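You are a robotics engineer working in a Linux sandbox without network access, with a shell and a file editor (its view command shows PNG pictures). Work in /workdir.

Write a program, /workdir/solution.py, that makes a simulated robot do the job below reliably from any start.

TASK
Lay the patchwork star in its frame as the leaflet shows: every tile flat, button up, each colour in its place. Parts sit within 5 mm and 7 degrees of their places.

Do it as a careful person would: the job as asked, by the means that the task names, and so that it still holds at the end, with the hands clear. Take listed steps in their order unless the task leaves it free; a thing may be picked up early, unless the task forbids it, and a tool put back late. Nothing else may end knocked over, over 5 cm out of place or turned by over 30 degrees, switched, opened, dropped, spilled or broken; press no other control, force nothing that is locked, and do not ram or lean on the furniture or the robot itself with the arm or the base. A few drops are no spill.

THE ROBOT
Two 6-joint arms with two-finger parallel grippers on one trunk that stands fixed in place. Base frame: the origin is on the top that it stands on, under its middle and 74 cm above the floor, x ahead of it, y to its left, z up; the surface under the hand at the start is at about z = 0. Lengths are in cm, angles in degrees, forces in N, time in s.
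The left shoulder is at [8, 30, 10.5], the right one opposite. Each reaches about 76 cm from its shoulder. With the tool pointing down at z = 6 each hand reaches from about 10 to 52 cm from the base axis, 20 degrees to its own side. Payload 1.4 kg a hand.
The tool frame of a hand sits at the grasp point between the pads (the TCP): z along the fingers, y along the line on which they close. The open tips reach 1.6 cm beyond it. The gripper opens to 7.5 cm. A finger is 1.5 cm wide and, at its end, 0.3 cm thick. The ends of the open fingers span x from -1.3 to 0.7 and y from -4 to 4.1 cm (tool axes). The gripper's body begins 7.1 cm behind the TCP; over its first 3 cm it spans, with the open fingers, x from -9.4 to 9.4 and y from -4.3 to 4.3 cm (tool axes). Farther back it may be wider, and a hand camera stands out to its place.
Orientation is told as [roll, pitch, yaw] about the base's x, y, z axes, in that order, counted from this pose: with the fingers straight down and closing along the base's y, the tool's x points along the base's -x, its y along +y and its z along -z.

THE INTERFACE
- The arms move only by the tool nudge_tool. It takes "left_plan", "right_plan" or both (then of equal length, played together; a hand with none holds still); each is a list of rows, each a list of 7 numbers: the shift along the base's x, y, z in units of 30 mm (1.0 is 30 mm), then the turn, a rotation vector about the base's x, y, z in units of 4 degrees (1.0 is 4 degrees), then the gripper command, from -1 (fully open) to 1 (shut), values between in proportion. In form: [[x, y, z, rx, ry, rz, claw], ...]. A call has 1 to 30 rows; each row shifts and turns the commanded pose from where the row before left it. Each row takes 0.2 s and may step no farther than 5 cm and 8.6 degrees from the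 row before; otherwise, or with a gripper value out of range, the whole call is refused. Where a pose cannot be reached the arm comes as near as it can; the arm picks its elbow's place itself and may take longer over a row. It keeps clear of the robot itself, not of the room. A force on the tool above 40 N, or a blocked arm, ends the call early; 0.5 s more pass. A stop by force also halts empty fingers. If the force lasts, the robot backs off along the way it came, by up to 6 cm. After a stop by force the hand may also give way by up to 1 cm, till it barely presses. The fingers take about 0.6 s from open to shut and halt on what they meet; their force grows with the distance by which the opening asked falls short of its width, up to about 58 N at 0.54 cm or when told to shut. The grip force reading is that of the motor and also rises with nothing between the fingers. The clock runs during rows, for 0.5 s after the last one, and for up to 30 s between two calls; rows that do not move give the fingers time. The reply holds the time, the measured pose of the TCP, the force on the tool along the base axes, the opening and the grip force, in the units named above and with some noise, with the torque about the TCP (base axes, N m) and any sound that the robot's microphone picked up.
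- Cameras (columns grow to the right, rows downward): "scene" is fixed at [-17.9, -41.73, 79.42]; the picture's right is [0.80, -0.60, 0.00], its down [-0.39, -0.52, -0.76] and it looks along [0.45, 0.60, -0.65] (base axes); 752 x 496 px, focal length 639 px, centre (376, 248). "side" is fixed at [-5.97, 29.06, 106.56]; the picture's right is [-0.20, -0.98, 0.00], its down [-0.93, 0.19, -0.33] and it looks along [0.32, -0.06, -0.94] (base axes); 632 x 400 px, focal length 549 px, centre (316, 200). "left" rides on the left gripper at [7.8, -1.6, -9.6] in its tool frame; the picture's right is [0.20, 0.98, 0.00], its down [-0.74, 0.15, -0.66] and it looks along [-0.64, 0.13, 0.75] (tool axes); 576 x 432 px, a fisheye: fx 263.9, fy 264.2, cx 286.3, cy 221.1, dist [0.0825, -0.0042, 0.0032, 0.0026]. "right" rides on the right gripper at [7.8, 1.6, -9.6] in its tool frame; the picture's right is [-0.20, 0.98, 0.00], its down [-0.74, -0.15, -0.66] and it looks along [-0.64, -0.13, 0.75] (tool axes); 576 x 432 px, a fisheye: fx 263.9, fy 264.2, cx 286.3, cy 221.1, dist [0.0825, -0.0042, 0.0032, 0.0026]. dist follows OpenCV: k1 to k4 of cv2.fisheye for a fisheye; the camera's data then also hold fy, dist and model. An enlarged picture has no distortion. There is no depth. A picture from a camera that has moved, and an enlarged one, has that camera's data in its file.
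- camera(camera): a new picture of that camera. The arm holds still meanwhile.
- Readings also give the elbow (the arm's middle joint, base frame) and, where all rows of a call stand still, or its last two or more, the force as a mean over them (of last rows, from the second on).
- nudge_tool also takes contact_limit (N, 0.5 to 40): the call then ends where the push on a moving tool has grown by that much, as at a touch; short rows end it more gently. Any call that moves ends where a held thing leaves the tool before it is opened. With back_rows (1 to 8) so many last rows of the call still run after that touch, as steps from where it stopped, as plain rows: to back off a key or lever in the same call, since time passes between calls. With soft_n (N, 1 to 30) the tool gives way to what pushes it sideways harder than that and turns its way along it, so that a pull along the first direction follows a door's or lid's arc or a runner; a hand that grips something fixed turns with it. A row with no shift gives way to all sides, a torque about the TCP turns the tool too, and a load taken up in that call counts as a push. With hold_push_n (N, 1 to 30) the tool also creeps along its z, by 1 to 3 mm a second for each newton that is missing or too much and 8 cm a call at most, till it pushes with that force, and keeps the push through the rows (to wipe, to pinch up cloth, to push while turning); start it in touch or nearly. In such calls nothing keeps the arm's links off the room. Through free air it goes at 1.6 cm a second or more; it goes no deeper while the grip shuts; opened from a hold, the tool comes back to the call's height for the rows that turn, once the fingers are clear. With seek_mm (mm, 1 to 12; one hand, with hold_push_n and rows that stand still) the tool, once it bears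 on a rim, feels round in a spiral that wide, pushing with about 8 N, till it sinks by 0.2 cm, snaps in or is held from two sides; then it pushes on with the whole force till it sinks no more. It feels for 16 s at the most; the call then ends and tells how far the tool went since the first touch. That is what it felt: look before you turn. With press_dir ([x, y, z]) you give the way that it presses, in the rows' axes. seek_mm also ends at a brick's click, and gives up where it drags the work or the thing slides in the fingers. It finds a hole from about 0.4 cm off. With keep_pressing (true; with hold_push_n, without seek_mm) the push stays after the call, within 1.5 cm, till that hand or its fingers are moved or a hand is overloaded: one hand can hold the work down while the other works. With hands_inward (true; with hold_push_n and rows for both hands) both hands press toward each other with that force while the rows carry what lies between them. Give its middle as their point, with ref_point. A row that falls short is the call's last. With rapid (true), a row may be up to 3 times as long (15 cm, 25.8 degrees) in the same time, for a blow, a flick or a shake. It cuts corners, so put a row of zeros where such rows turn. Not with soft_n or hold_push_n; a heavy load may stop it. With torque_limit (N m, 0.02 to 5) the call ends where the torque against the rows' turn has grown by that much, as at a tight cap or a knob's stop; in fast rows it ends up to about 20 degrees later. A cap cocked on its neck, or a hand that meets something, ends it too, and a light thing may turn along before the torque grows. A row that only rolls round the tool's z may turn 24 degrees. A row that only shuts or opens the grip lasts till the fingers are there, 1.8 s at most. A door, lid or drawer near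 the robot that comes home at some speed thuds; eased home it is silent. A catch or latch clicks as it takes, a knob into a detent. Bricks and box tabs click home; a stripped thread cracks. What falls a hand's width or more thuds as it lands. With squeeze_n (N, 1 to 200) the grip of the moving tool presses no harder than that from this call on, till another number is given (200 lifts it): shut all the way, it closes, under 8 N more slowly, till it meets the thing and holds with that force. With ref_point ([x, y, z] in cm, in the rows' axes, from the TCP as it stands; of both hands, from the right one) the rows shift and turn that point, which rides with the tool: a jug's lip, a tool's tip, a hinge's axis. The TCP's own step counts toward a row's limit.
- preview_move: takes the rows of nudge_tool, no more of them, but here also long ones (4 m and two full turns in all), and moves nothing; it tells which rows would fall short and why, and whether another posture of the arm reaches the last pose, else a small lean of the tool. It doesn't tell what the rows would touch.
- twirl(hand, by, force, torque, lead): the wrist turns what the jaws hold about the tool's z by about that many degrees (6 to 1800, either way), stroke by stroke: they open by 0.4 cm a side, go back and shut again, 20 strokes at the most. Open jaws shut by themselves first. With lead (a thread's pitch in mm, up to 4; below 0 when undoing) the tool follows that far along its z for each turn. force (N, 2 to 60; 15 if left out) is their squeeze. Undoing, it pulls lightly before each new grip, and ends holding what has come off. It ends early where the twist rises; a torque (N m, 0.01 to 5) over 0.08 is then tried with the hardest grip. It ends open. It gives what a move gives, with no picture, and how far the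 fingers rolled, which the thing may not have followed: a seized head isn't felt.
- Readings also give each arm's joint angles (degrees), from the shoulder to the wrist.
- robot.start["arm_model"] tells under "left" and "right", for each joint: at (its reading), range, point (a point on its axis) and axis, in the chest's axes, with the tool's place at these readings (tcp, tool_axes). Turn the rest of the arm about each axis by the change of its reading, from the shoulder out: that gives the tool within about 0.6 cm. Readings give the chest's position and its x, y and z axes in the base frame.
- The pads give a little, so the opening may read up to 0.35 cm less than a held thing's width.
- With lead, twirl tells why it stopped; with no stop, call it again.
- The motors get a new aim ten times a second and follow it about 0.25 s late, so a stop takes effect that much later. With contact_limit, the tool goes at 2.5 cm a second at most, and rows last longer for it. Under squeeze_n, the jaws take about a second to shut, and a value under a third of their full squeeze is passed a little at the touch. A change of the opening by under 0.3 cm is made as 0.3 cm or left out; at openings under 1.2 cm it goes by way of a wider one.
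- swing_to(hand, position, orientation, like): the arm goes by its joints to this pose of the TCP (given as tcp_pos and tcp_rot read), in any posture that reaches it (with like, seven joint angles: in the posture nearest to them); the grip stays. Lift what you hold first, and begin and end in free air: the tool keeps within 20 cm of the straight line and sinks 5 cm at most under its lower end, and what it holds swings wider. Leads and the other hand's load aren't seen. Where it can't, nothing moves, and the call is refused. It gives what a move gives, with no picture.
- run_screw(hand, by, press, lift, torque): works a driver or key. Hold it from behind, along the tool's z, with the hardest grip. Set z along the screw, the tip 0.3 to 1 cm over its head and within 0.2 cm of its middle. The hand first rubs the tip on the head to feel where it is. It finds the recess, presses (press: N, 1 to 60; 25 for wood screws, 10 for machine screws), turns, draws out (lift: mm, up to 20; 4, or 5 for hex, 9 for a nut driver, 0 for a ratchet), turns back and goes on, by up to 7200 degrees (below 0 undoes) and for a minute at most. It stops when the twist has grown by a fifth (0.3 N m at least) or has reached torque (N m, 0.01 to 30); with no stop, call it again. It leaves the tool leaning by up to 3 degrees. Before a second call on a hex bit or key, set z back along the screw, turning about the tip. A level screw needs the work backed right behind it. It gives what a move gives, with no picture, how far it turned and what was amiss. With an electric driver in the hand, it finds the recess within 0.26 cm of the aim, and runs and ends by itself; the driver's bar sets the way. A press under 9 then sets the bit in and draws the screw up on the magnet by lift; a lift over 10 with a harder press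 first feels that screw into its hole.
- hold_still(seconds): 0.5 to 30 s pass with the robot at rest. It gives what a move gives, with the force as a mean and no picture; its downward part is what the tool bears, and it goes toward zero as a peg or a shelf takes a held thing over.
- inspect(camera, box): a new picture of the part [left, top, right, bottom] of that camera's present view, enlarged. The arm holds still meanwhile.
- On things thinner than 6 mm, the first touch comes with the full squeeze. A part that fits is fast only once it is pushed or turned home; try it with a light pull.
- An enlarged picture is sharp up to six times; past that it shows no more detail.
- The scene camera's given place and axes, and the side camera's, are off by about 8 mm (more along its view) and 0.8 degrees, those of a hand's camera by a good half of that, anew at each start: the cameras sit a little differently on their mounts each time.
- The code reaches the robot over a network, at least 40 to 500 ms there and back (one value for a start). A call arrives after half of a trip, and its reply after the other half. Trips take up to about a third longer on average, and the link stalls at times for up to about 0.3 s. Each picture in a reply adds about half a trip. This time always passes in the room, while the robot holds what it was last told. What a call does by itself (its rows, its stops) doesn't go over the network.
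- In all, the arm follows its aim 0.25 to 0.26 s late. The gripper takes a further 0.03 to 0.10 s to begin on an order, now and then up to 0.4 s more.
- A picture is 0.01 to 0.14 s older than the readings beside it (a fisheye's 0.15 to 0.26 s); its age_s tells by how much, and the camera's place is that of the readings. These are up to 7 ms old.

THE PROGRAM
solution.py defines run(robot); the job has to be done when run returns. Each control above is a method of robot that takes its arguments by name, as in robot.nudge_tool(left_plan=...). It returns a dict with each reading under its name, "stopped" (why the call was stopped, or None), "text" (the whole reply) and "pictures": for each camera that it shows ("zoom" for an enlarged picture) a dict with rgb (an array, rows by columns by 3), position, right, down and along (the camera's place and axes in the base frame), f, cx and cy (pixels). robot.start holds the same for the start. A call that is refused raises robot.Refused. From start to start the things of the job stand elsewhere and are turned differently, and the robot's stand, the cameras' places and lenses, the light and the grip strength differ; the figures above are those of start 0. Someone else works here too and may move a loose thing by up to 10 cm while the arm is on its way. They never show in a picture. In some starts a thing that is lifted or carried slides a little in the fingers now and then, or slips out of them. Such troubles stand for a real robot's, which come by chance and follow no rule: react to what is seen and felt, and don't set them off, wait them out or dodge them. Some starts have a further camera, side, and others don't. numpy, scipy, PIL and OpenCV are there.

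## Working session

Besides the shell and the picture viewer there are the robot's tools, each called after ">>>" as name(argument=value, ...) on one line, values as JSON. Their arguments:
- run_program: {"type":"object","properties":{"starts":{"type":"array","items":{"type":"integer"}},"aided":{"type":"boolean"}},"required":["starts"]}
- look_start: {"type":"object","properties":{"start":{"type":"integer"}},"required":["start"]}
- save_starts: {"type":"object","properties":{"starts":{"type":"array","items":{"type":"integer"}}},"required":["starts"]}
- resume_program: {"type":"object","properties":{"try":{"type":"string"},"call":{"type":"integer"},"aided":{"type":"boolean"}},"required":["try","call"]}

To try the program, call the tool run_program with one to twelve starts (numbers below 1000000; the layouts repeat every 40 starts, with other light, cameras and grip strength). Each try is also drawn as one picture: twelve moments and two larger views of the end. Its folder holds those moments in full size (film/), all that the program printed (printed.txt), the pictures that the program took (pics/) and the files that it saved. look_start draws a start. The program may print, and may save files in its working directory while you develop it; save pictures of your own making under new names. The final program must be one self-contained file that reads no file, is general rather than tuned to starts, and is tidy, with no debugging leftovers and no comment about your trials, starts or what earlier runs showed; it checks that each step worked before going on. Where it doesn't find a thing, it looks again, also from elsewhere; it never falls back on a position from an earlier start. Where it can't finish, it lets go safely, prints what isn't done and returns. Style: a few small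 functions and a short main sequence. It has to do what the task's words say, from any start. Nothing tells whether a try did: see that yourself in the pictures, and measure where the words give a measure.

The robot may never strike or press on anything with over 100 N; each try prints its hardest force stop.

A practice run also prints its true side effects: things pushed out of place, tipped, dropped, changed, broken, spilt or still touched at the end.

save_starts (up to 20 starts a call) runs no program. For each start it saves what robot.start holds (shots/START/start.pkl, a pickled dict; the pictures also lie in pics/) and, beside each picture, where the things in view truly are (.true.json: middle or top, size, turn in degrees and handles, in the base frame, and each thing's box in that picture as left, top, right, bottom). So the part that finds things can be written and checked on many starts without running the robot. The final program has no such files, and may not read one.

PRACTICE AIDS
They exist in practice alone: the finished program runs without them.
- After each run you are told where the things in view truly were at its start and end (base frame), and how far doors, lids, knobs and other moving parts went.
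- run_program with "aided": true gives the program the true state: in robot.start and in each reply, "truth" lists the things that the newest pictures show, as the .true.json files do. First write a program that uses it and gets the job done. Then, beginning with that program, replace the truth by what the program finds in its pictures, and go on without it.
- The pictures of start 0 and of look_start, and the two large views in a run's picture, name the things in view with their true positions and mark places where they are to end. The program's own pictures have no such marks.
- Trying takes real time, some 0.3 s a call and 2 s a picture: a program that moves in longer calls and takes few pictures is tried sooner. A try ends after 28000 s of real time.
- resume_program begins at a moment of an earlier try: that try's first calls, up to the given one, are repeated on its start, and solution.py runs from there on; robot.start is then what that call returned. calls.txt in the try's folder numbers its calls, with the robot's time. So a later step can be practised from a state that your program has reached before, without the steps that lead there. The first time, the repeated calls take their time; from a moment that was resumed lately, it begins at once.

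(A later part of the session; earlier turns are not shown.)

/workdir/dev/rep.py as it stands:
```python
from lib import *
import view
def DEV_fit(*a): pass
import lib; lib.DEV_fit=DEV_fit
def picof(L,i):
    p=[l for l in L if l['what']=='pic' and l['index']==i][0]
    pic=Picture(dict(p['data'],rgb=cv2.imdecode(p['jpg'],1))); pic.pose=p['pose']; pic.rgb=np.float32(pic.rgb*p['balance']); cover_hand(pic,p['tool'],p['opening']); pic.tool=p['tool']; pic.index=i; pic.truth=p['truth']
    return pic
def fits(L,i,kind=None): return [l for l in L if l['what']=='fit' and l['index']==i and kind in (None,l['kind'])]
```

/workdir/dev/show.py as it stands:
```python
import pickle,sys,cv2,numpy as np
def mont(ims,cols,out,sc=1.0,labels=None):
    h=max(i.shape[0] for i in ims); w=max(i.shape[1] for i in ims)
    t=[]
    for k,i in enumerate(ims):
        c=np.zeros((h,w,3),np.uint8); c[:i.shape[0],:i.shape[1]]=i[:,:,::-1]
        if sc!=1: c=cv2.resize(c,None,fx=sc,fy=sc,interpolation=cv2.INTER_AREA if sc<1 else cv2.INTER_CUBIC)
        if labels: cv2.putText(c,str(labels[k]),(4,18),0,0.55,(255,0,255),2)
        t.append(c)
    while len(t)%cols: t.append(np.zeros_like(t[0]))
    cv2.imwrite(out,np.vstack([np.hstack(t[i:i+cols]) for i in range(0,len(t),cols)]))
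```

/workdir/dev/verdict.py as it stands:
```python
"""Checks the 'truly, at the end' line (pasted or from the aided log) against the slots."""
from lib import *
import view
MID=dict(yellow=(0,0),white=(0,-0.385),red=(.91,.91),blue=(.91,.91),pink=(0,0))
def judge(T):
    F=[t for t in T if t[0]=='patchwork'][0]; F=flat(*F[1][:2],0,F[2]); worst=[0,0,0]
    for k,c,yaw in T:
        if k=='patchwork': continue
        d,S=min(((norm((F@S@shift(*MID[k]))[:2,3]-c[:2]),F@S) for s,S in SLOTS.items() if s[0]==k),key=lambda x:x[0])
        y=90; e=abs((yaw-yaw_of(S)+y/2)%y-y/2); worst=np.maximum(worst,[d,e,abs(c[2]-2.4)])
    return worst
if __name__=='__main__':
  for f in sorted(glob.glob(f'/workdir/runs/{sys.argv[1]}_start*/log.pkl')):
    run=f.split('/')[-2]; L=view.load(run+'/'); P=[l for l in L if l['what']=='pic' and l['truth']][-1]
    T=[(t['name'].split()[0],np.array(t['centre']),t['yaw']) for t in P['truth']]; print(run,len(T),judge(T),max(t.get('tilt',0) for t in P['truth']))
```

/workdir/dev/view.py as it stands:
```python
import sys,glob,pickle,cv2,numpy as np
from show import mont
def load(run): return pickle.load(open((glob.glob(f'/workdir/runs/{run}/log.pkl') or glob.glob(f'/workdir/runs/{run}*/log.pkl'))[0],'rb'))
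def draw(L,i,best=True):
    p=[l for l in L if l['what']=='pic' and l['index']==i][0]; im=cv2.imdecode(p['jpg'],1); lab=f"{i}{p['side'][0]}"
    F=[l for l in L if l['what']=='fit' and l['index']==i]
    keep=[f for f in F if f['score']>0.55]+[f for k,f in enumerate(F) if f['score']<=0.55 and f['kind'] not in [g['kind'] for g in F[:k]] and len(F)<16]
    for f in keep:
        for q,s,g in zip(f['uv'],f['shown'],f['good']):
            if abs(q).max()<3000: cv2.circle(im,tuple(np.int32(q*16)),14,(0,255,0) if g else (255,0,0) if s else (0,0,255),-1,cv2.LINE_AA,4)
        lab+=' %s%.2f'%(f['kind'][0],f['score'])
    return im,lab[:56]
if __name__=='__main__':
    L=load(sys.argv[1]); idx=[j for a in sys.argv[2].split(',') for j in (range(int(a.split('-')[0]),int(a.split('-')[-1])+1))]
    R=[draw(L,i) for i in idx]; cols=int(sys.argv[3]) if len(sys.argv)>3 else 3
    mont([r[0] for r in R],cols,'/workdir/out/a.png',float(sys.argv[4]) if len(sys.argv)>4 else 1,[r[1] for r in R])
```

```bash
cd /workdir; sed -n 271,520p src/e_task.py; cat src/z_dev.py
```

```text
        move = choose(table, tiles[i], picks[i] + ends[j], margin=0.1)
    if not move:
        table.loose, table.shunned = [other for other in table.loose if other is not tiles[i]], []
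        raise Trouble(f'a {kind} tile is out of reach')
    move.slot = slots[j]
    return move


# ---------------------------------------------------------------- handling tiles

def holds_button(arm):
    return 0.8 < arm.opening < 1.9


def check_hold(arm):
    if not holds_button(arm):
        raise Trouble(f'the {arm.held.kind} tile is not held by its button')


def hover(table, move):
    """Brings the open hand over a loose tile, and gives the tile as it is seen from there."""
    arm, kind = move.arm, move.tile.kind
    arm.claw = -1
    arm.travel(HOVER @ move.start @ move.grip)
    table.loose = [tile for tile in table.loose if tile is not move.tile]
    pic = arm.zoom(kind, move.start, table.quilt()[1:], 44)
    for slack in (LYING, ASKEW):
        tiles = tiles_near(pic, kind, move.start, 4.5, slack) + [tile_at(pic, kind, move.start, slack, 0.8)]
        for tile in filter(None, tiles):
            if not any(apart(pose, tile.pose) < 2.5 for _, pose in pic.neighbours):
                DEV_log('hover', to_vector(tile.pose), tile.score, 'off', apart(tile.pose, move.start), slack is ASKEW)  # DEV
                return tile
    if move.tile.score < 0.7:
        table.mirages.append(Record(kind=kind, pose=move.start, score=move.tile.score + 0.05))
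    raise Trouble(f'the {kind} tile is no longer where it lay')


def take(table, move):
    """Grips a tile by its button; False if it turns out to need another grip."""
    arm, tile = move.arm, hover(table, move)
    tool = tile.pose @ move.grip
    table.shunned.append((arm, tool, 0.8))
    arm.grip(NARROW)
    if not (mismatch(tile.pose, move.start) < 4 and arm.reaches(tool) and arm.is_clear([arm.solve(tool)])):
        DEV_log('REGRIP', mismatch(tile.pose, move.start), arm.reaches(tool))  # DEV
        table.loose.append(Record(kind=tile.kind, pose=tile.pose, score=1))
        return False
    if mismatch(tile.pose @ HOVER @ move.grip, arm.tool) > 0.6:
        arm.go(tile.pose @ shift(z=2.5) @ move.grip, tries=1)
    arm.go(tile.pose @ shift(z=0.4) @ move.grip, 0.3, tries=2)
    tile = tile_at(arm.zoom(tile.kind, tile.pose, table.quilt()[1:]), tile.kind, tile.pose, (0.3, 0.3, 0.15, 1, 1, 2))
    if tile is None:
        raise Trouble(f'the {move.tile.kind} tile is not under the fingers')
    DEV_log('pregrasp', to_vector(tile.pose), tile.score, 'bias', DEBUG['bias'])  # DEV
    arm.go(tile.pose @ move.grip, 0.12, tries=6)
    if mismatch(arm.tool, tile.pose @ move.grip) > 0.5:
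        raise Trouble(f'the fingers do not get to the {tile.kind} tile')
    if apart(tile.pose, table.frame) > 13 and tile.pose[2, 2] > 0.99 or tile.kind not in table.sources:
        table.sources[tile.kind] = tile.pose
    arm.held = Record(kind=tile.kind, pose=inv(arm.tool) @ tile.pose)
    arm.grip(0)
    check_hold(arm)
    table.shunned.clear()
    return True


def carry(arm, pose):
    """Lifts the held tile and takes it to a pose in the air."""
    if arm.tool[2, 3] < CLEAR_HEIGHT - 2:
        arm.go(HOVER @ arm.tool, tries=1)
        check_hold(arm)
    arm.travel(pose @ inv(arm.held.pose))
    check_hold(arm)


def see_held(table, arm):
    """Finds how the tile sits in the fingers."""
    check_hold(arm)
    kind, guess, slid = arm.held.kind, arm.tool @ arm.held.pose, (0.5, 0.5, 0.5, 8, 8, 15)
    pic = arm.zoom(kind, guess, table.quilt()[1:])
    tile, other = tile_at(pic, kind, guess, (0.2, 0.2, 0.2, 2, 2, 3), 0.4), tile_at(pic, kind, guess, slid, 1)
    if tile is None or other and other.score > tile.score + 0.05:
        tile = other or next(iter(tiles_near(pic, kind, guess, 1.5, slid)), None)
    if tile is None:
        raise Trouble(f'the {kind} tile is not to be seen in the hand')
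    DEV_log('held', to_vector(DOWN @ inv(arm.tool) @ tile.pose), tile.score)  # DEV
    arm.held.pose = inv(arm.tool) @ tile.pose


def sight(table, arm, slack):
    """Finds the frame beside the held tile; looks closer at the tile if it seems to have slid."""
    check_hold(arm)
    pic = arm.look()
    pic.neighbours = table.quilt()[1:]
    shown, good = fit(pic, arm.held.kind, arm.tool @ arm.held.pose, [0.005] * 6, 0.2).shares[0].sum(0)
    DEV_log('still', good / shown)  # DEV
    if good < 0.6 * shown:
        see_held(table, arm)
    pic.clear = free_of(pic, [(arm.held.kind, arm.tool @ arm.held.pose)])[0]
    table.see_frame(pic, slack)


def let_go(arm):
    arm.ease()
    arm.grip(2.8)
    arm.held = None
    arm.go(HOVER @ arm.tool, tries=1)


def tool_for(table, arm, slot, step, lift=0.):
    """The tool's pose that puts the held tile at a step of its way into a slot."""
    return table.frame @ shift(z=lift) @ SLOTS[slot] @ step @ inv(arm.held.pose)


def enter(table, arm, slot, entry, route):
    """Lowers the held tile into the frame and slides it up to its slot; False if the frame has shifted."""
    above, low = 4 - entry[2, 3] - min(table.frame[2, 3], 0), 0.7 if slot[0] == 'pink' else 1.4
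    carry(arm, tool_for(table, arm, slot, entry, above) @ arm.held.pose)
    see_held(table, arm)
    sight(table, arm, ROUGH)
    if mismatch(arm.tool, arm.forward(arm.solve(tool_for(table, arm, slot, entry, above)))) > 2.5:
        return False
    arm.go(tool_for(table, arm, slot, entry, above - 1), 1.05, tries=2)
    arm.go(tool_for(table, arm, slot, entry, low), 0.2, tries=2)
    sight(table, arm, FINE)
    arm.go(tool_for(table, arm, slot, entry, low), 0.15, tries=3)
    for step in (entry, *route):
        arm.go(tool_for(table, arm, slot, step), 0.15, tries=2, pace=0.1, learn=False)
    return True


def seat(table, arm, slot, home):
    """Pushes the held tile home and lets go of it, provided that it then lies flat in its place."""
    for push in (0, 0.4, 0.8):
        arm.go(tool_for(table, arm, slot, shift(*push * home[:2, 3]) @ home), 0.08, tries=1, pace=0.08, learn=False)
        see_held(table, arm)
        sight(table, arm, FINE)
        pose = inv(table.frame) @ arm.tool @ arm.held.pose
        lies_flat = moved(pose, at_height(SHAPE[slot[0]], 0))[:, 2].max() < FLOOR + 0.52
        DEV_log('seat', slot, to_vector(inv(SLOTS[slot]) @ pose), shortfall(slot, pose), lies_flat)  # DEV
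        if shortfall(slot, pose) < 0.08 or not lies_flat:
            break
    if lies_flat and in_place(slot, pose):
        let_go(arm)
        table.laid[slot] = flat(*pose[:2, 3], FLOOR, yaw_of(pose))
    return slot in table.laid


def lay(table, arm, slot):
    """Sets the held tile into its slot. The pink one tries each of its corners first in turn."""
    kind = slot[0]
    if mismatch(arm.tool @ arm.held.pose, table.frame @ SLOTS[slot]) < 1.5:
        sight(table, arm, ROUGH)
        if seat(table, arm, slot, ROUTE[kind][-1]):
            return
    for attempt in range(4):
        corner = turn('z', 90 * attempt * (kind == 'pink'))
        entry, *route, home = [corner @ step @ inv(corner) for step in ROUTE[kind]]
        if enter(table, arm, slot, entry, route) and seat(table, arm, slot, home):
            return
    table.jammed = True
    raise Trouble(f'the {kind} tile does not go into its place')


def put_down(table, arm, pose):
    """Lowers the held tile at a free place till it rests, and lets go."""
    carry(arm, HOVER @ pose)
    for height in (2, *np.arange(1.2, -1.5, -0.4)):
        tool = shift(z=height) @ pose @ inv(arm.held.pose)
        arm.go(tool, tries=2 if height == 2 else 1, learn=height == 2)
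        if height < 2 and arm.tool[2, 3] > tool[2, 3] + 0.3:
            break
    table.loose.append(Record(kind=arm.held.kind, pose=arm.tool @ arm.held.pose, score=0.9))
    let_go(arm)


def clear_hands(table):
    """Puts back what is still held, and lifts the open hands."""
    for arm in table.arms:
        if arm.held and holds_button(arm):
            put_down(table, arm, table.sources[arm.held.kind])
        elif arm.held or arm.tool[2, 3] < 6:
            let_go(arm)


# ---------------------------------------------------------------- the job

def lay_next(table):
    """Takes the next tile in the leaflet's order to its slot, or to a handier place on the way there."""
    kind = next(filter(table.open_slots, NOMINAL))
    table.search(kind)
    move = plan(table, kind)
    if not take(table, move):
        return
    table.relayed = move.slot is None
    if table.relayed:
        put_down(table, move.arm, move.stop)
    else:
        lay(table, move.arm, move.slot)
        table.review(move.arm.look())


def regroup(table):
    """After a mishap, frees the hands and looks afresh at the place where it happened."""
    place = table.busy.tool
    clear_hands(table)
    table.unseen[norm(table.spots[:, :2] - place[:2, 3], axis=1) < 15] = 1
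    if apart(place, table.frame) < 20:
        table.find_frame(0.08 if table.jammed else 0.25, arm=table.busy)
    table.jammed, pic = False, table.look_round(place, 5)
    table.note_tiles(pic)
    table.note_tiles(pic, ASKEW)


def lay_star(table):
    """Goes on till all tiles are seen to lie in their places, or till many moves in a row have brought nothing."""
    trouble, most, idle = None, 0, 0
    while idle < 25:
        most, idle = (len(table.laid), 0) if len(table.laid) > most else (most, idle + 1)
        try:
            if trouble:
                trouble = regroup(table)
            elif len(table.laid) < len(SLOTS):
                lay_next(table)
            else:
                table.examine(most_tilt=4.5 + 0.3 * idle)
                if len(table.laid) == len(SLOTS):
                    return
        except Trouble as mishap:
            DEV_log('TROUBLE', mishap)  # DEV
            trouble = mishap
    raise trouble or Trouble('the tiles do not stay in their places')


def run(robot):
    table = Table(robot)
    try:
        table.survey()
        lay_star(table)
        print('The star is laid.')
    except Trouble as trouble:
        print(f'Not done: {trouble}. Still to be laid:', [slot[0] for slot in SLOTS if slot not in table.laid])
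    for step in (lambda: clear_hands(table), *(arm.park for arm in table.arms)):
        with suppress(Trouble):
            step()

import pickle, time, traceback
DEBUG = {}; COST = {}
LOG = []; TXT = []; STATE = dict(npic=0, t=0, calls=0)
np.set_printoptions(suppress=True, linewidth=220, precision=2)
def DEV_log(*a):
    line = f"[{STATE['calls']} p{STATE['npic']-1} t{STATE['t']:.0f}] " + ' '.join(f'{x:.2f}' if isinstance(x, float) else str(x) for x in a)
    TXT.append(line)
    if a[0] in ('TROUBLE', 'STRUCK', 'REGRIP'): print(line[:110])
def DEV_move(arm, reply):
    STATE['t'] = reply['time_s']
    extra = [k + ':' + str(v) for k, v in reply.items() if ' ' in k and not any(w in k for w in ('joint angles', 'chest', 'head pan', 'allow', 'mean force', 'stops so far'))]
    if extra or reply['stopped']: DEV_log('EXTRA', reply['stopped'], extra)
    LOG.append(dict(what='move', call=STATE['calls'], side=arm.side, cmd=arm.command.copy(), q=arm.joints.copy(), tool=arm.tool, lead=arm.lead.copy(), opening=arm.opening, force=reply[arm.side + '_wrist_force'], text=reply['text'] if extra else ''))
def DEV_go(arm, tool):
    LOG.append(dict(what='go', call=STATE['calls'], side=arm.side, err=np.r_[arm.tool[:3, 3] - tool[:3, 3], to_vector(arm.tool @ inv(tool))[3:]]))
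def DEV_pic(arm, data, pic):
    pic.index = STATE['npic']; STATE['npic'] += 1
    LOG.append(dict(what='pic', index=pic.index, call=STATE['calls'], side=arm.side, jpg=cv2.imencode('.jpg', data['rgb'], [1, 98, cv2.IMWRITE_JPEG_SAMPLING_FACTOR, cv2.IMWRITE_JPEG_SAMPLING_FACTOR_444])[1], data={k: v for k, v in data.items() if k != 'rgb'},
                    pose=pic.pose, tool=arm.tool, opening=arm.opening, balance=arm.balance, truth=STATE.get('truth')))
def DEV_fit(pic, kind, guess, found, score):
    LOG.append(dict(what='fit', index=pic.index, kind=kind, guess=guess, pose=found.pose, riders=found.riders, shares=found.shares, score=score,
                    uv=np.float32(DEBUG['uv']), shown=DEBUG['seen'].shown, good=DEBUG['good']))
class Spy:
    def __init__(s, robot): s.r = robot
    def __getattr__(s, k):
        v = getattr(s.r, k)
        if k in ('start', 'Refused'): return v
        def f(**kw):
            STATE['calls'] += 1; t0 = time.time(); rep = v(**kw); c = COST.setdefault(k, [0, 0]); c[0] += 1; c[1] += time.time() - t0
            if 'truth' in rep: STATE['truth'] = rep['truth']
            return rep
        return f
_run = run
def run(robot):
    t0 = time.time()
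    try: _run(Spy(robot))
    except Exception: TXT.append(traceback.format_exc()); print(TXT[-1])
    pickle.dump(LOG, open('log.pkl', 'wb')); open('log.txt', 'w').write('\n'.join(TXT) + '\n')
    print('real', int(time.time() - t0), 'cpu', int(time.process_time()), 'sim', STATE['t'], {k: (v[0], int(v[1])) for k, v in COST.items()}, 'from', time.strftime('%H:%M:%S', time.gmtime(t0)))
```

```bash
cd /workdir/dev; timeout 200 python verdict.py 020
```

```text
020_start102 16 [0.23 1.   0.  ] 0
020_start103 16 [0.19 2.   0.  ] 0
020_start27 16 [0.24 1.   0.  ] 0
020_start28 16 [0.22 1.   0.  ] 0
020_start31 16 [0.22 1.   0.  ] 0
020_start32 16 [0.2 1.  0. ] 0
020_start33 16 [0.22 0.   0.  ] 0
020_start59 16 [0.2 1.  0. ] 0
020_start60 16 [0.23 1.   0.  ] 0
020_start87 16 [0.16 1.   0.  ] 0
020_start91 16 [0.22 1.   0.  ] 0
020_start95 16 [0.19 1.   0.  ] 0
```

```bash
cd /workdir/runs; grep -n "STRUCK\|TROUBLE\|REGRIP\|EXTRA" 020_start33/log.txt | cut -c1-220; echo; grep -n "frame " 020_start33/log.txt | cut -c1-120 | awk 'NR%3==0' | head -40
```

```text
205:[389 p115 t642] STRUCK ('yellow', 3) 0.72 0.72 [-0.61  0.05  0.    0.    0.   -0.16]
206:[389 p115 t642] STRUCK ('yellow', 2) 0.74 0.74 [-0.51 -0.67  0.    0.    0.   -0.19]
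207:[389 p115 t642] STRUCK ('white', 2) 0.94 0.94 [-0.06 -0.59  0.    0.    0.   -0.11]
208:[389 p115 t642] STRUCK ('red', 2) 0.83 0.83 [-0.08 -0.47  0.    0.    0.    2.03]

4:[16 p4 t35] frame left [31.82 20.75 -0.04 -0.    0.    2.05] 0.99 tilt [1.16 1.69]
23:[61 p15 t118] frame left [31.56 20.21 -0.05  0.   -0.    2.76] 0.98 tilt [0.31 3.03]
36:[85 p22 t152] frame left [32.16 21.39  0.13  0.   -0.    2.65] 0.99 tilt [0.39 2.52]
45:[97 p27 t168] frame left [32.14 21.45  0.13  0.   -0.    2.47] 0.95 tilt [0.66 2.56]
56:[122 p33 t207] frame left [32.13 20.9   0.11 -0.    0.    2.05] 0.90 tilt [1.44 2.76]
68:[151 p40 t253] frame right [31.95 20.57  0.43  0.   -0.   -0.86] 0.94 tilt [-3.11 -0.99]
77:[163 p45 t269] frame right [32.03 20.21  0.71 -0.   -0.   -1.06] 0.94 tilt [-3.52 -1.33]
90:[189 p52 t312] frame left [31.64 20.6   0.07  0.   -0.    2.73] 0.99 tilt [0.84 2.38]
99:[202 p57 t334] frame left [31.35 20.55  0.11 -0.    0.    2.47] 0.93 tilt [1.3  2.25]
110:[228 p63 t374] frame left [31.41 20.19 -0.11  0.   -0.    2.71] 0.97 tilt [0.8  2.32]
122:[256 p70 t418] frame left [31.55 20.27 -0.01  0.   -0.    2.61] 0.97 tilt [0.9  2.01]
129:[270 p74 t442] frame left [31.58 20.17  0.17 -0.    0.    2.78] 0.96 tilt [0.68 1.96]
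141:[298 p81 t492] frame left [31.84 20.82  0.06  0.   -0.    2.94] 0.98 tilt [1.07 2.56]
152:[321 p87 t523] frame left [31.38 20.05  0.1   0.    0.    3.74] 0.86 tilt [0.99 1.56]
163:[336 p93 t551] frame left [31.32 20.2   0.13  0.   -0.    3.03] 0.85 tilt [1.27 2.38]
172:[350 p98 t574] frame left [31.34 20.19  0.12  0.   -0.    3.12] 0.86 tilt [1.17 2.34]
181:[363 p103 t600] frame left [31.1  19.61  0.5  -0.    0.    2.23] 0.82 tilt [2.07 2.45]
191:[373 p108 t618] frame left [31.24 19.76  0.17  0.   -0.    4.13] 0.85 tilt [0.87 1.75]
202:[385 p114 t637] frame left [30.83 19.21  0.43 -0.    0.    1.96] 0.98 tilt [0.96 2.97]
218:[405 p121 t660] frame left [31.06 19.96  0.6   0.    0.   -0.17] 0.88 tilt [ 4.38 -0.01]
229:[424 p127 t685] frame left [30.43 19.43  0.33  0.   -0.    2.41] 0.97 tilt [1.05 2.44]
239:[434 p132 t696] frame left [30.14 19.22  0.32  0.   -0.    1.23] 0.95 tilt [1.3  2.77]
251:[454 p139 t720] frame left [30.41 19.14  0.23 -0.    0.    1.59] 0.95 tilt [1.26 2.34]
263:[474 p146 t742] frame left [30.53 19.14  0.23 -0.    0.    1.51] 0.99 tilt [1.08 2.36]
275:[502 p153 t784] frame left [30.62 19.24  0.39  0.   -0.    1.12] 0.98 tilt [1.3  2.83]
286:[527 p159 t820] frame left [30.99 19.53 -0.02 -0.    0.    1.73] 0.98 tilt [1.08 2.13]
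299:[555 p167 t862] frame left [31.29 19.68  0.23  0.   -0.    1.71] 0.99 tilt [0.87 2.69]
308:[570 p173 t881] frame left [31.35 19.69  0.29  0.   -0.    1.15] 0.99 tilt [1.06 2.68]
320:[600 p180 t924] frame left [30.77 19.24  0.01  0.   -0.    1.73] 0.99 tilt [0.96 2.26]
331:[625 p186 t960] frame left [30.73 19.62 -0.02 -0.    0.    1.75] 0.99 tilt [1.48 2.17]
343:[653 p193 t1007] frame right [31.   19.38  0.34 -0.    0.   -1.48] 0.98 tilt [-3.51 -1.24]
350:[667 p197 t1031] frame right [31.2  19.24  0.47  0.   -0.   -1.69] 0.97 tilt [-3.39 -1.15]
365:[730 p207 t1145] frame left [31.22 19.7  -0.1  -0.    0.    1.66] 0.97 tilt [1.25 2.43]
376:[757 p213 t1185] frame left [30.92 19.34 -0.05 -0.    0.    1.51] 0.99 tilt [0.88 2.31]
383:[774 p217 t1214] frame left [30.74 19.35  0.1  -0.    0.    1.12] 0.98 tilt [1.14 2.07]
```

```bash
cd /workdir/dev; cat trk.py; cat pk.py | head -40
```

```text
from rep import *
import sys
L=view.load(sys.argv[1]); a,b=map(int,sys.argv[2].split('-')); last=None
for l in L:
    if l['what']=='fit': 
        if l['kind']=='frame' and a<=cur<=b: print('      FRAME',to_vector(l['pose']),'%.2f'%l['score'])
        continue
    cur=l['call']
    if l['what']=='move':
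        if a<=cur<=b: print(cur,'tool',l['tool'][:3,3],'dq',l['q']-last['q'],'cmd-q',l['cmd']-l['q'],'F',np.round(l['force']))
        last=l
    elif l['what']=='go' and a<=cur<=b: print('      err',l['err'])
    elif l['what']=='pic' and a<=cur<=b: print('      pic',l['index'])
import sys,view
from show import mont
R=[]
for a in sys.argv[1].split():
    s,idx=a.split(':'); L=view.load(s if '_' in s else sys.argv[4]+'_start'+s+'/')
    for i in [j for b in idx.split(',') for j in range(int(b.split('-')[0]),int(b.split('-')[-1])+1)]:
        im,lab=view.draw(L,i); R.append((im,s[-2:]+' '+lab))
mont([r[0] for r in R],int(sys.argv[2]),'/workdir/out/a.png',float(sys.argv[3]),[r[1] for r in R])
```

```bash
cd /workdir/runs; sed -n 145,225p 020_start33/log.txt | cut -c1-200
```

```text
[303 p82 t498] plan left 0.04 tried 1 lean 0 [  25.44    3.65    0.42 -175.46] [-20.43  -1.46  11.05]
[306 p83 t503] hover [  25.22    3.54    0.4     1.05   -0.55 -175.31] 0.90 off 0.24 False
[310 p84 t508] pregrasp [  25.1     3.53    0.5     1.41   -0.56 -175.29] 0.86 bias 0.03
[317 p85 t519] held [   0.38    0.02   -2.72    0.15   -0.04 -134.61] 0.49
[318 p86 t519] still 0.97
[318 p86 t519] frame left [31.26 20.24  0.13  0.   -0.    3.09] 0.97 tilt [1.2  2.15]
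[321 p87 t523] still 0.97
[321 p87 t523] frame left [31.38 20.05  0.1   0.    0.    3.74] 0.86 tilt [0.99 1.56]
[327 p88 t536] held [   0.38    0.02   -2.72   -0.11   -0.12 -134.69] 0.49
[328 p89 t536] still 0.97
[328 p89 t536] frame left [31.06 19.7   0.21  0.   -0.    3.81] 0.85 tilt [0.94 1.88]
[328 p89 t536] seat ('red', 2) [-0.13 -0.28 -0.27 -0.61 -1.36 -0.09] 0.21 True
[330 p90 t542] held [   0.38    0.02   -2.72   -0.27   -0.18 -134.74] 0.49
[331 p91 t542] still 1.00
[331 p91 t542] frame left [30.79 19.78  0.75 -0.    0.    1.92] 0.83 tilt [2.04 2.51]
[331 p91 t542] seat ('red', 2) [-0.67 -0.21 -0.6  -2.38  0.03  1.82] -0.09 True
[335 p92 t551] held [   0.38    0.02   -2.72   -0.12   -0.13 -134.71] 0.49
[336 p93 t551] still 0.97
[336 p93 t551] frame left [31.32 20.2   0.13  0.   -0.    3.03] 0.85 tilt [1.27 2.38]
[339 p94 t558] still 0.97
[339 p94 t558] frame left [31.32 19.9   0.18  0.    0.    3.94] 0.86 tilt [0.96 1.74]
[344 p95 t568] held [   0.38    0.02   -2.72   -0.19   -0.15 -134.76] 0.49
[345 p96 t568] still 1.00
[345 p96 t568] frame left [30.68 19.82  0.67 -0.    0.    1.77] 0.86 tilt [1.72 2.71]
[345 p96 t568] seat ('red', 2) [-0.74 -0.22 -0.61 -1.42 -0.87  2.37] -0.10 True
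[349 p97 t574] held [   0.38    0.02   -2.72   -0.15   -0.14 -134.73] 0.49
[350 p98 t574] still 1.00
[350 p98 t574] frame left [31.34 20.19  0.12  0.   -0.    3.12] 0.86 tilt [1.17 2.34]
[353 p99 t580] still 1.00
[353 p99 t580] frame left [31.33 19.92  0.19  0.   -0.    4.03] 0.87 tilt [0.65 1.76]
[359 p100 t592] held [   0.38    0.02   -2.72   -0.18   -0.15 -134.79] 0.49
[360 p101 t592] still 1.00
[360 p101 t592] frame left [30.99 19.62  0.28 -0.    0.    3.79] 0.84 tilt [0.82 2.01]
[360 p101 t592] seat ('red', 2) [-0.17 -0.26 -0.09 -0.66 -0.93  0.52] 0.17 True
[362 p102 t600] held [   0.38    0.02   -2.72   -0.27   -0.18 -134.81] 0.49
[363 p103 t600] still 0.97
[363 p103 t600] frame left [31.1  19.61  0.5  -0.    0.    2.23] 0.82 tilt [2.07 2.45]
[363 p103 t600] seat ('red', 2) [-0.27 -0.28 -0.31 -1.88 -0.36  2.04] 0.14 True
[365 p104 t607] held [   0.38    0.02   -2.72   -0.17   -0.15 -134.77] 0.49
[366 p105 t607] still 1.00
[366 p105 t607] frame left [30.93 19.38  0.45  0.   -0.    3.09] 0.85 tilt [0.97 2.82]
[366 p105 t607] seat ('red', 2) [-0.36 -0.38 -0.25 -0.83 -1.08 -0.25] 0.20 True
[370 p106 t612] held [   0.38    0.02   -2.72   -0.14   -0.14 -134.73] 0.49
[371 p107 t612] still 0.97
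[371 p107 t612] frame left [31.34 19.73  0.22  0.    0.    4.11] 0.80 tilt [0.79 1.07]
[373 p108 t618] still 1.00
[373 p108 t618] frame left [31.24 19.76  0.17  0.   -0.    4.13] 0.85 tilt [0.87 1.75]
[378 p109 t628] held [   0.38    0.02   -2.72   -0.17   -0.15 -134.78] 0.49
[379 p110 t628] still 1.00
[379 p110 t628] frame left [30.9  19.48  0.29  0.   -0.    3.61] 0.83 tilt [0.82 2.13]
[379 p110 t628] seat ('red', 2) [-0.21 -0.27 -0.1  -0.51 -0.94  0.91] 0.16 True
[381 p111 t634] held [   0.38    0.02   -2.72   -0.22   -0.16 -134.77] 0.49
[382 p112 t634] still 1.00
[382 p112 t634] frame left [30.87 19.4   0.44  0.   -0.    3.01] 0.90 tilt [0.8  2.78]
[382 p112 t634] seat ('red', 2) [-0.29 -0.29 -0.18 -1.27 -0.99  0.92] 0.15 True
[384 p113 t637] held [   0.38    0.02   -2.72   -0.27   -0.18 -134.76] 0.49
[385 p114 t637] still 1.00
[385 p114 t637] frame left [30.83 19.21  0.43 -0.    0.    1.96] 0.98 tilt [0.96 2.97]
[385 p114 t637] seat ('red', 2) [-0.28 -0.2  -0.05 -1.15 -0.75  1.38] 0.07 True
[389 p115 t642] frame left [30.68 19.46  0.71 -0.    0.    1.89] 0.88 tilt [0.95 2.44]
[389 p115 t642] STRUCK ('yellow', 3) 0.72 0.72 [-0.61  0.05  0.    0.    0.   -0.16]
[389 p115 t642] STRUCK ('yellow', 2) 0.74 0.74 [-0.51 -0.67  0.    0.    0.   -0.19]
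[389 p115 t642] STRUCK ('white', 2) 0.94 0.94 [-0.06 -0.59  0.    0.    0.   -0.11]
[389 p115 t642] STRUCK ('red', 2) 0.83 0.83 [-0.08 -0.47  0.    0.    0.    2.03]
[389 p115 t642] laid y1:-0.16 y0:-0.05 w1:-0.04 w3:-0.02 w0:-0.10
[390 p115 t642] plan left 0.00 tried 1 lean 0 [ 37.67  13.56   1.91 -88.26] [-14.19  -0.97  -1.13]
[393 p116 t645] hover [ 38.11  13.38   1.16   2.71  -1.44 -87.29] 0.80 off 0.47 False
[398 p117 t652] pregrasp [ 38.21  13.09   1.1    0.86  -0.78 -88.06] 0.56 bias -0.04
[401 p118 t657] still 0.38
[402 p119 t657] held [  0.11   0.02  -2.63  -0.02  -0.09 -60.35] 0.60
[402 p119 t657] frame left [31.06 19.86  0.59  0.    0.   -0.05] 0.87 tilt [4.05 0.37]
[404 p120 t660] held [ -0.07  -0.06  -2.51   5.17  -1.95 -59.92] 0.72
[405 p121 t660] still 0.90
[405 p121 t660] frame left [31.06 19.96  0.6   0.    0.   -0.17] 0.88 tilt [ 4.38 -0.01]
[405 p121 t660] seat ('yellow', 3) [-0.17  0.22 -0.15  5.89  1.97  0.76] -0.03 True
[409 p122 t665] frame left [30.87 19.71  0.37  0.01 -0.01  1.83] 0.98 tilt [0.29 3.43]
[409 p122 t665] laid y1:-0.16 y0:-0.01 w1:-0.04 w3:-0.02 w0:-0.10 y3:0.14
[410 p122 t665] plan left 0.03 tried 1 lean 0 [  24.64   13.18    1.91 -178.29] [-21.77  -0.29  -1.22]
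[413 p123 t671] hover [  24.35   12.95    1.13   -3.49   -1.28 -178.7 ] 1.00 off 0.38 False
[418 p124 t677] pregrasp [  24.47   12.96    0.95   -2.36    0.03 -178.19] 0.81 bias -0.03
[421 p125 t681] still 0.65
```

```bash
cd /workdir/dev; timeout 200 python pk.py "33:87,93,98,103,108,110,112,114,115" 3 0.8 020
```

```text
(no output)
```

View /workdir/out/a.png

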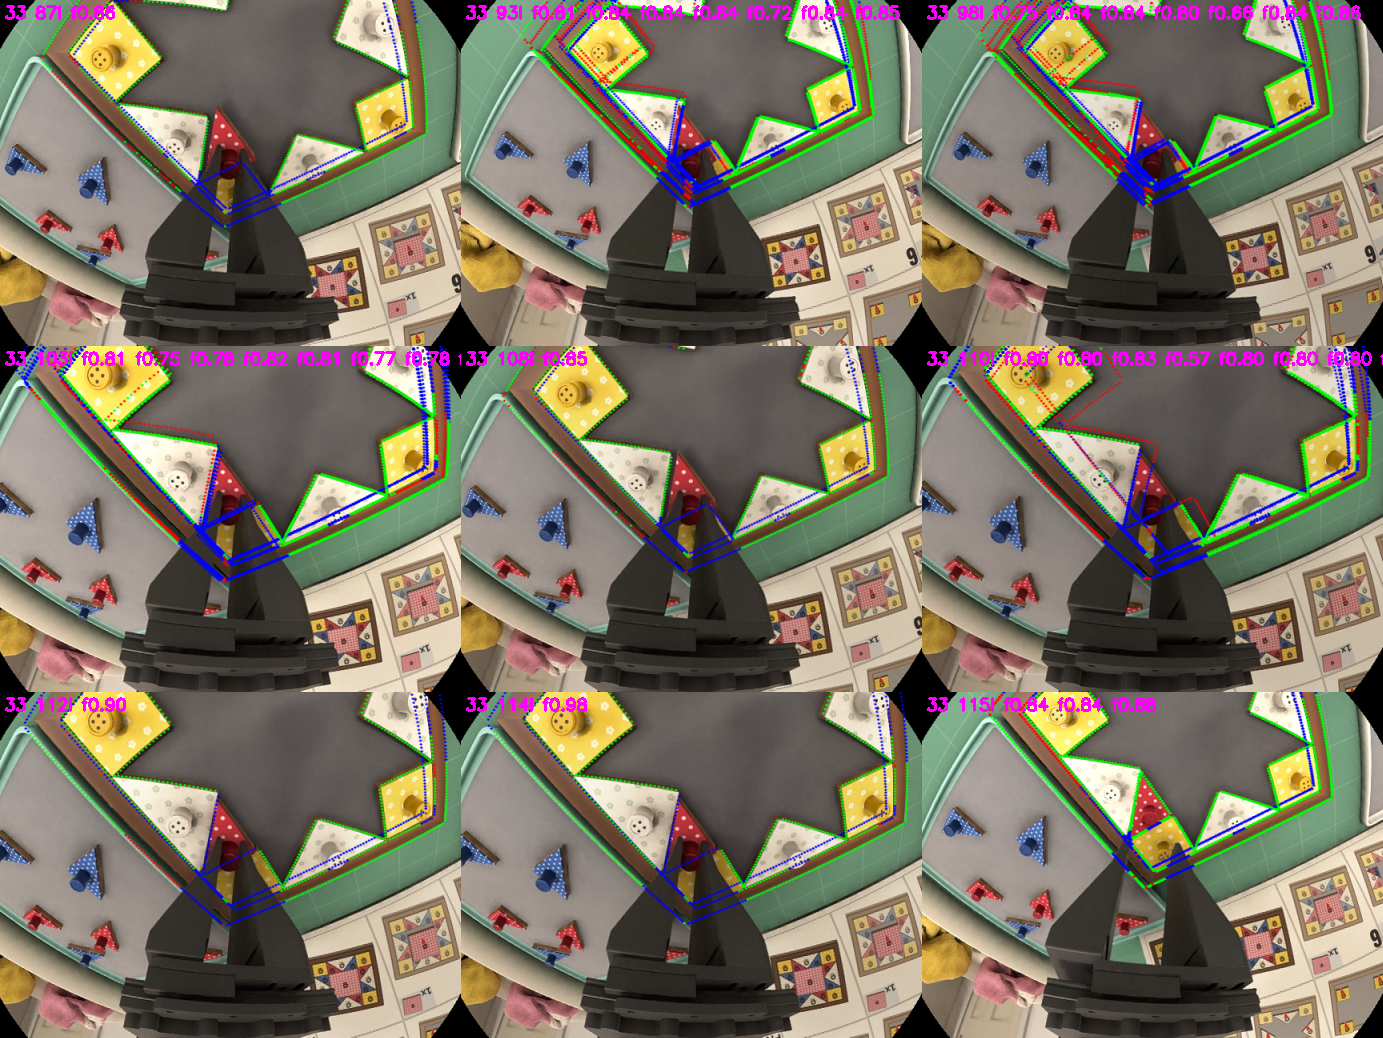

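```bash
cd /workdir/dev; timeout 200 python pk.py "33:89,91,114,115" 2 1.3 020; cat view.py | head -50
```

```text
import sys,glob,pickle,cv2,numpy as np
from show import mont
def load(run): return pickle.load(open((glob.glob(f'/workdir/runs/{run}/log.pkl') or glob.glob(f'/workdir/runs/{run}*/log.pkl'))[0],'rb'))
def draw(L,i,best=True):
    p=[l for l in L if l['what']=='pic' and l['index']==i][0]; im=cv2.imdecode(p['jpg'],1); lab=f"{i}{p['side'][0]}"
    F=[l for l in L if l['what']=='fit' and l['index']==i]
    keep=[f for f in F if f['score']>0.55]+[f for k,f in enumerate(F) if f['score']<=0.55 and f['kind'] not in [g['kind'] for g in F[:k]] and len(F)<16]
    for f in keep:
        for q,s,g in zip(f['uv'],f['shown'],f['good']):
            if abs(q).max()<3000: cv2.circle(im,tuple(np.int32(q*16)),14,(0,255,0) if g else (255,0,0) if s else (0,0,255),-1,cv2.LINE_AA,4)
        lab+=' %s%.2f'%(f['kind'][0],f['score'])
    return im,lab[:56]
if __name__=='__main__':
    L=load(sys.argv[1]); idx=[j for a in sys.argv[2].split(',') for j in (range(int(a.split('-')[0]),int(a.split('-')[-1])+1))]
    R=[draw(L,i) for i in idx]; cols=int(sys.argv[3]) if len(sys.argv)>3 else 3
    mont([r[0] for r in R],cols,'/workdir/out/a.png',float(sys.argv[4]) if len(sys.argv)>4 else 1,[r[1] for r in R])
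```

View /workdir/out/a.png

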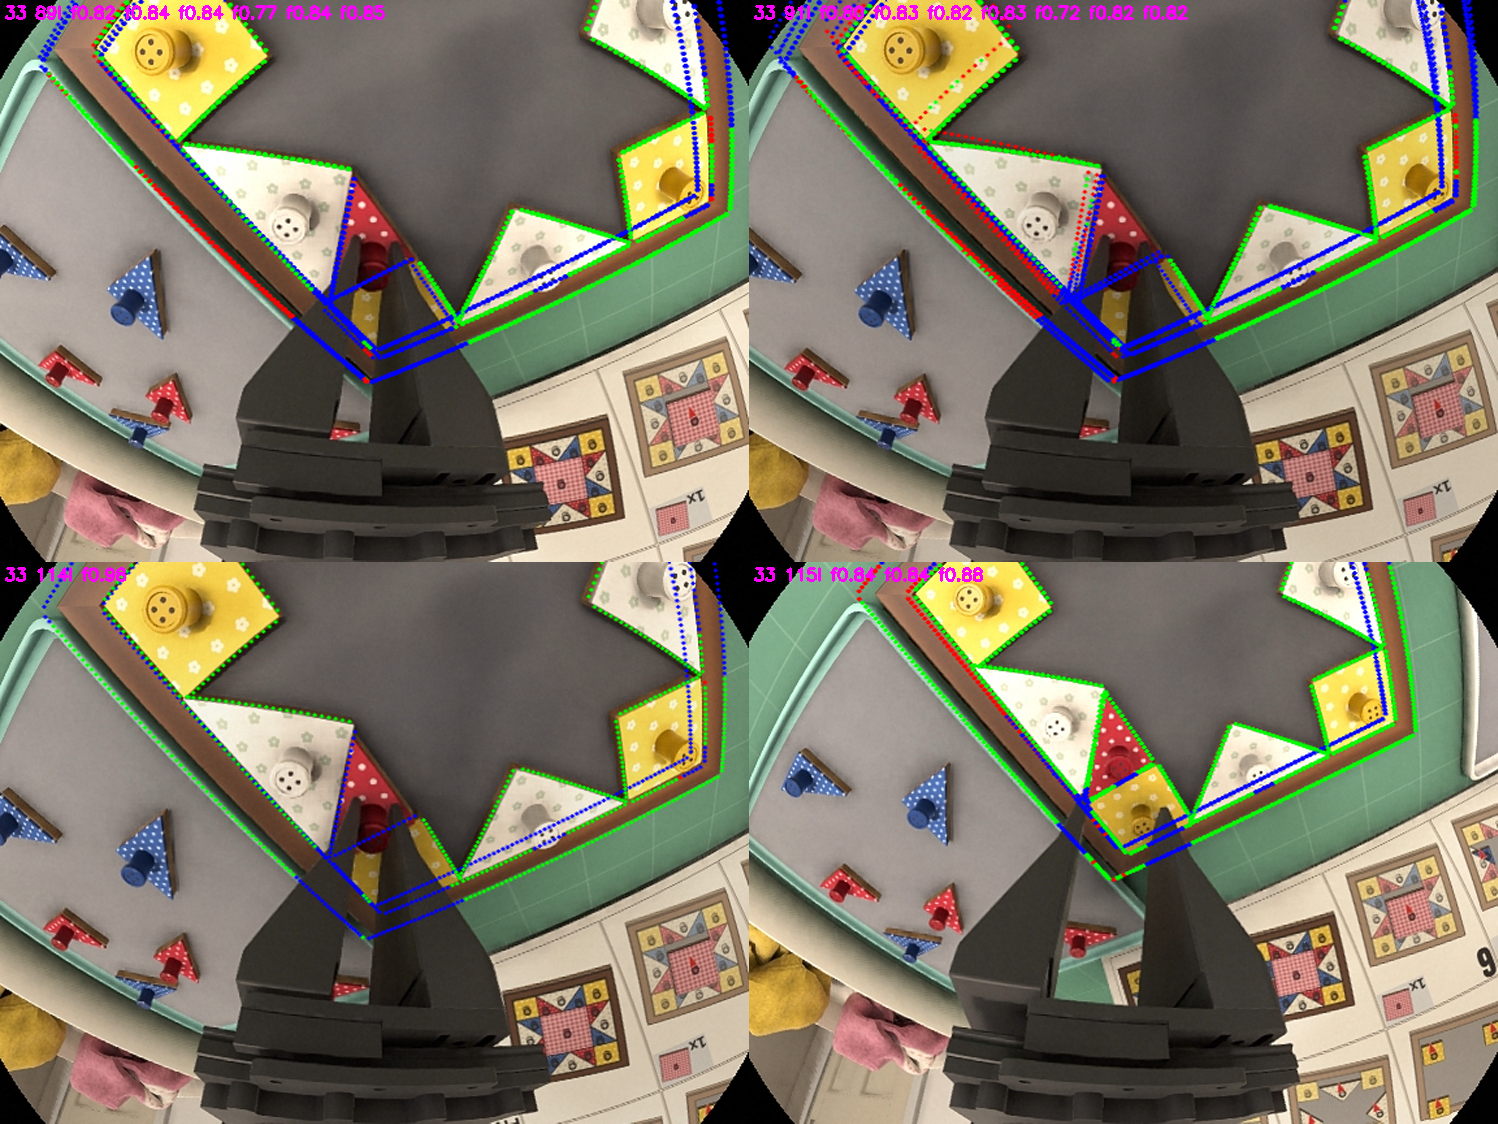

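```bash
cd /workdir/dev; ls -t | head -40; cat rep.py; cat verdict.py; du -sh ../runs; free -m
```

```text
verdict.py
held.py
resume_end.py
det2.py
tl.py
fr3.py
fr4.py
pr3.py
sh1.py
lay.py
ge.py
det.py
pr2.py
probe.py
view.py
pk.py
m2.py
m1.py
mock.py
rid.py
cal.py
w2.py
w1.py
fr2.py
exp2.py
e1.py
exp1.py
fr.py
trk.py
t8.py
t8b.py
rep.py
only.py
t7.py
t6b.py
t6.py
t5.py
t4.py
lib.py
t3.py
from lib import *
import view
def DEV_fit(*a): pass
import lib; lib.DEV_fit=DEV_fit
def picof(L,i):
    p=[l for l in L if l['what']=='pic' and l['index']==i][0]
    pic=Picture(dict(p['data'],rgb=cv2.imdecode(p['jpg'],1))); pic.pose=p['pose']; pic.rgb=np.float32(pic.rgb*p['balance']); cover_hand(pic,p['tool'],p['opening']); pic.tool=p['tool']; pic.index=i; pic.truth=p['truth']
    return pic
def fits(L,i,kind=None): return [l for l in L if l['what']=='fit' and l['index']==i and kind in (None,l['kind'])]
"""Checks the 'truly, at the end' line (pasted or from the aided log) against the slots."""
from lib import *
import view
MID=dict(yellow=(0,0),white=(0,-0.385),red=(.91,.91),blue=(.91,.91),pink=(0,0))
def judge(T):
    F=[t for t in T if t[0]=='patchwork'][0]; F=flat(*F[1][:2],0,F[2]); worst=[0,0,0]
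    for k,c,yaw in T:
        if k=='patchwork': continue
        d,S=min(((norm((F@S@shift(*MID[k]))[:2,3]-c[:2]),F@S) for s,S in SLOTS.items() if s[0]==k),key=lambda x:x[0])
        y=90; e=abs((yaw-yaw_of(S)+y/2)%y-y/2); worst=np.maximum(worst,[d,e,abs(c[2]-2.4)])
    return worst
if __name__=='__main__':
  for f in sorted(glob.glob(f'/workdir/runs/{sys.argv[1]}_start*/log.pkl')):
    run=f.split('/')[-2]; L=view.load(run+'/'); P=[l for l in L if l['what']=='pic' and l['truth']][-1]
    T=[(t['name'].split()[0],np.array(t['centre']),t['yaw']) for t in P['truth']]; print(run,len(T),judge(T),max(t.get('tilt',0) for t in P['truth']))
6.1G	../runs
               total        used        free      shared  buff/cache   available
Mem:            3984         392        2983          13         867        3592
Swap:              0           0           0
```

```bash
cd /workdir/dev; cat lib.py; cat fr3.py; cat fr4.py; df -h /workdir | tail -1; python - <<'E'
import view
L=view.load('020_start33/')
p=[l for l in L if l['what']=='pic' and l['index']==91][0]
print(p['truth'][:3]); print(p['data'])
E
```

```text
import sys,glob,pickle,json,time
DEBUG={}
for f in sorted(glob.glob('/workdir/src/[a-y]_*.py')): exec(compile(open(f).read(),f,'exec'))
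from show import mont
np.set_printoptions(suppress=True,linewidth=220,precision=2)
def overlay(pic,sc=1,im=None):
    d=DEBUG
    if im is None:
        im=np.uint8(np.clip(pic.rgb*(0.6+0.4*pic.clear[...,None]),0,255)); im=cv2.resize(im,None,fx=sc,fy=sc,interpolation=cv2.INTER_CUBIC)
    for p,q,s,g in zip(d['uv'],d['seen'].uv,d['seen'].shown,d['good']):
        if abs(p).max()>3000: continue
        cv2.circle(im,tuple(np.int32(((p+0.5)*sc-0.5)*16)),16,(0,255,0) if g else (255,0,0) if s else (0,0,255),-1,cv2.LINE_AA,4)
    return im
def truth(s):
    th={}
    for f in glob.glob(f'/workdir/shots/{s}/pics/*.true.json'):
        for t in json.load(open(f))['things']: th[tuple(t['centre'])]=t
    return list(th.values())
DOWN4=np.diag([-1.,1,-1,1])
def toolof(d,side):
    r=d[side+'_tcp_rot']; return shift(*d[side+'_tcp_pos'])@turn('z',r[2])@turn('y',r[1])@turn('x',r[0])@DOWN4
def mountof(data,d,side):
    p=Picture(data); p.pose=inv(toolof(d,side))@p.pose; p.rgb=60*np.log(np.clip(p.rgb,20,140))
    r=fit(p,'finger',np.eye(4),[.5,.5,.5,.4,.4,.4],1.2,edges=finger_edges(d[side+'_gripper_width']))
    return inv(r.pose)@p.pose
def prep(data,d,side,mount):
    p=Picture(data); t=toolof(d,side); p.pose=t@mount; cover_hand(p,t,d[side+'_gripper_width']); return p
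from rep import *
import sys
def kind_of(M): return min(SLOTS,key=lambda s:apart(SLOTS[s],M))[0]
R=[];lab=[]
for a in sys.argv[2:]:
    s,i=map(int,a.split(':'))
    L=view.load(f'{sys.argv[1]}_start{s}/'); pic=picof(L,i); F=fits(L,i,'frame')[0]
    held=[l for l in L if l['what']=='fit' and l['index']<=i and l['kind']!='frame'][-1]
    hp=[l for l in L if l['what']=='pic' and l['index']==held['index']][0]
    if hp['opening']<2: pic.clear=free_of(pic,[(held['kind'],pic.tool@inv(hp['tool'])@held['pose'])])[0]
    riders=[(kind_of(M),M) for M in F['riders']]
    for sl,re in ((FINE,.6),(ROUGH,1.2),(ROUGH,.6)):
        r=fit(pic,'frame',F['guess'],sl,re,riders); r=fit(pic,'frame',r.pose,sl,0.3,riders)
        d=DEBUG; print(s,i,'%.2f'%frame_quality(r.shares),'bias %.2f'%d['bias'],to_vector(inv(F['guess'])@r.pose))
    for m,sh,fo,sc in list(zip(*[np.split(a,d['cuts']) for a in (d['miss'],d['seen'].shown,d['seen'].found,d['seen'].scale)]))[:len(r.shares[0])]:
        if sh.sum()>3: print('   n',sh.sum(),'found %.2f'%fo[sh].mean(),'miss',np.percentile(m[sh],[10,50,90]),'scale %.0f'%np.median(sc[sh]))
    im=overlay(pic,2.4); R.append(im[:600]); lab.append(f'{s} {i}')
mont(R,1,'/workdir/out/a.png',1,lab)
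from rep import *
import sys
def kind_of(M): return min(SLOTS,key=lambda s:apart(SLOTS[s],M))[0]
out=[]
for run in sys.argv[2:]:
    L=view.load(run+'/'); seen=set(); held=None; P={l['index']:l for l in L if l['what']=='pic'}; n=0
    for l in L:
        if l['what']!='fit': continue
        if l['kind']!='frame':
            if l['score']>.5 and P[l['index']]['data'].get('model')!='fisheye': held=(l['kind'],inv(P[l['index']]['tool'])@l['pose'])
            continue
        i=l['index']
        if i in seen: continue
        seen.add(i); n+=1
        if l['score']>0.72 and n%4: continue
        pic=picof(L,i)
        if P[i]['opening']<2 and held: pic.clear=free_of(pic,[(held[0],pic.tool@held[1])])[0]
        riders=[(kind_of(M),M) for M in l['riders']]
        r=fit(pic,'frame',l['guess'],ROUGH,1.2,riders); r=fit(pic,'frame',r.pose,ROUGH,.3,riders)
        out.append((run,i,l['score'],frame_quality(r.shares),DEBUG['bias'],to_vector(inv(l['pose'])@r.pose),to_vector(inv(l['guess'])@r.pose),P[i]['opening']))
pickle.dump(out,open(sys.argv[1],'wb'))
/dev/vda        252G  7.9G   74G  10% /
[{'name': 'patchwork frame', 'centre': [31.6, 20.9, 1.0], 'size': [21.2, 21.2, 2.0], 'yaw': -89.0, 'tilt': 0, 'foot_top_z': [0.0, 2.0]}, {'name': 'pink centre tile', 'centre': [43.0, 50.0, 1.7], 'size': [8.9, 8.9, 2.4], 'yaw': -87.0, 'tilt': 0, 'foot_top_z': [0.5, 2.9]}, {'name': 'red point tile', 'centre': [34.1, 14.1, 2.7], 'size': [4.4, 4.4, 2.4], 'yaw': -178.0, 'tilt': 2, 'foot_top_z': [1.4, 4.0]}]
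{'position': array([27.34, 18.5 , 13.52]), 'right': array([0.4956, 0.8685, 0.0045]), 'down': array([ 0.6392, -0.3682,  0.6753]), 'along': array([ 0.5881, -0.3318, -0.7376]), 'f': 263.9, 'cx': 286.3, 'cy': 221.1, 'fy': 264.2, 'dist': array([ 0.0825, -0.0042,  0.0032,  0.0026]), 'model': 'fisheye', 'age_s': 0.221}
```

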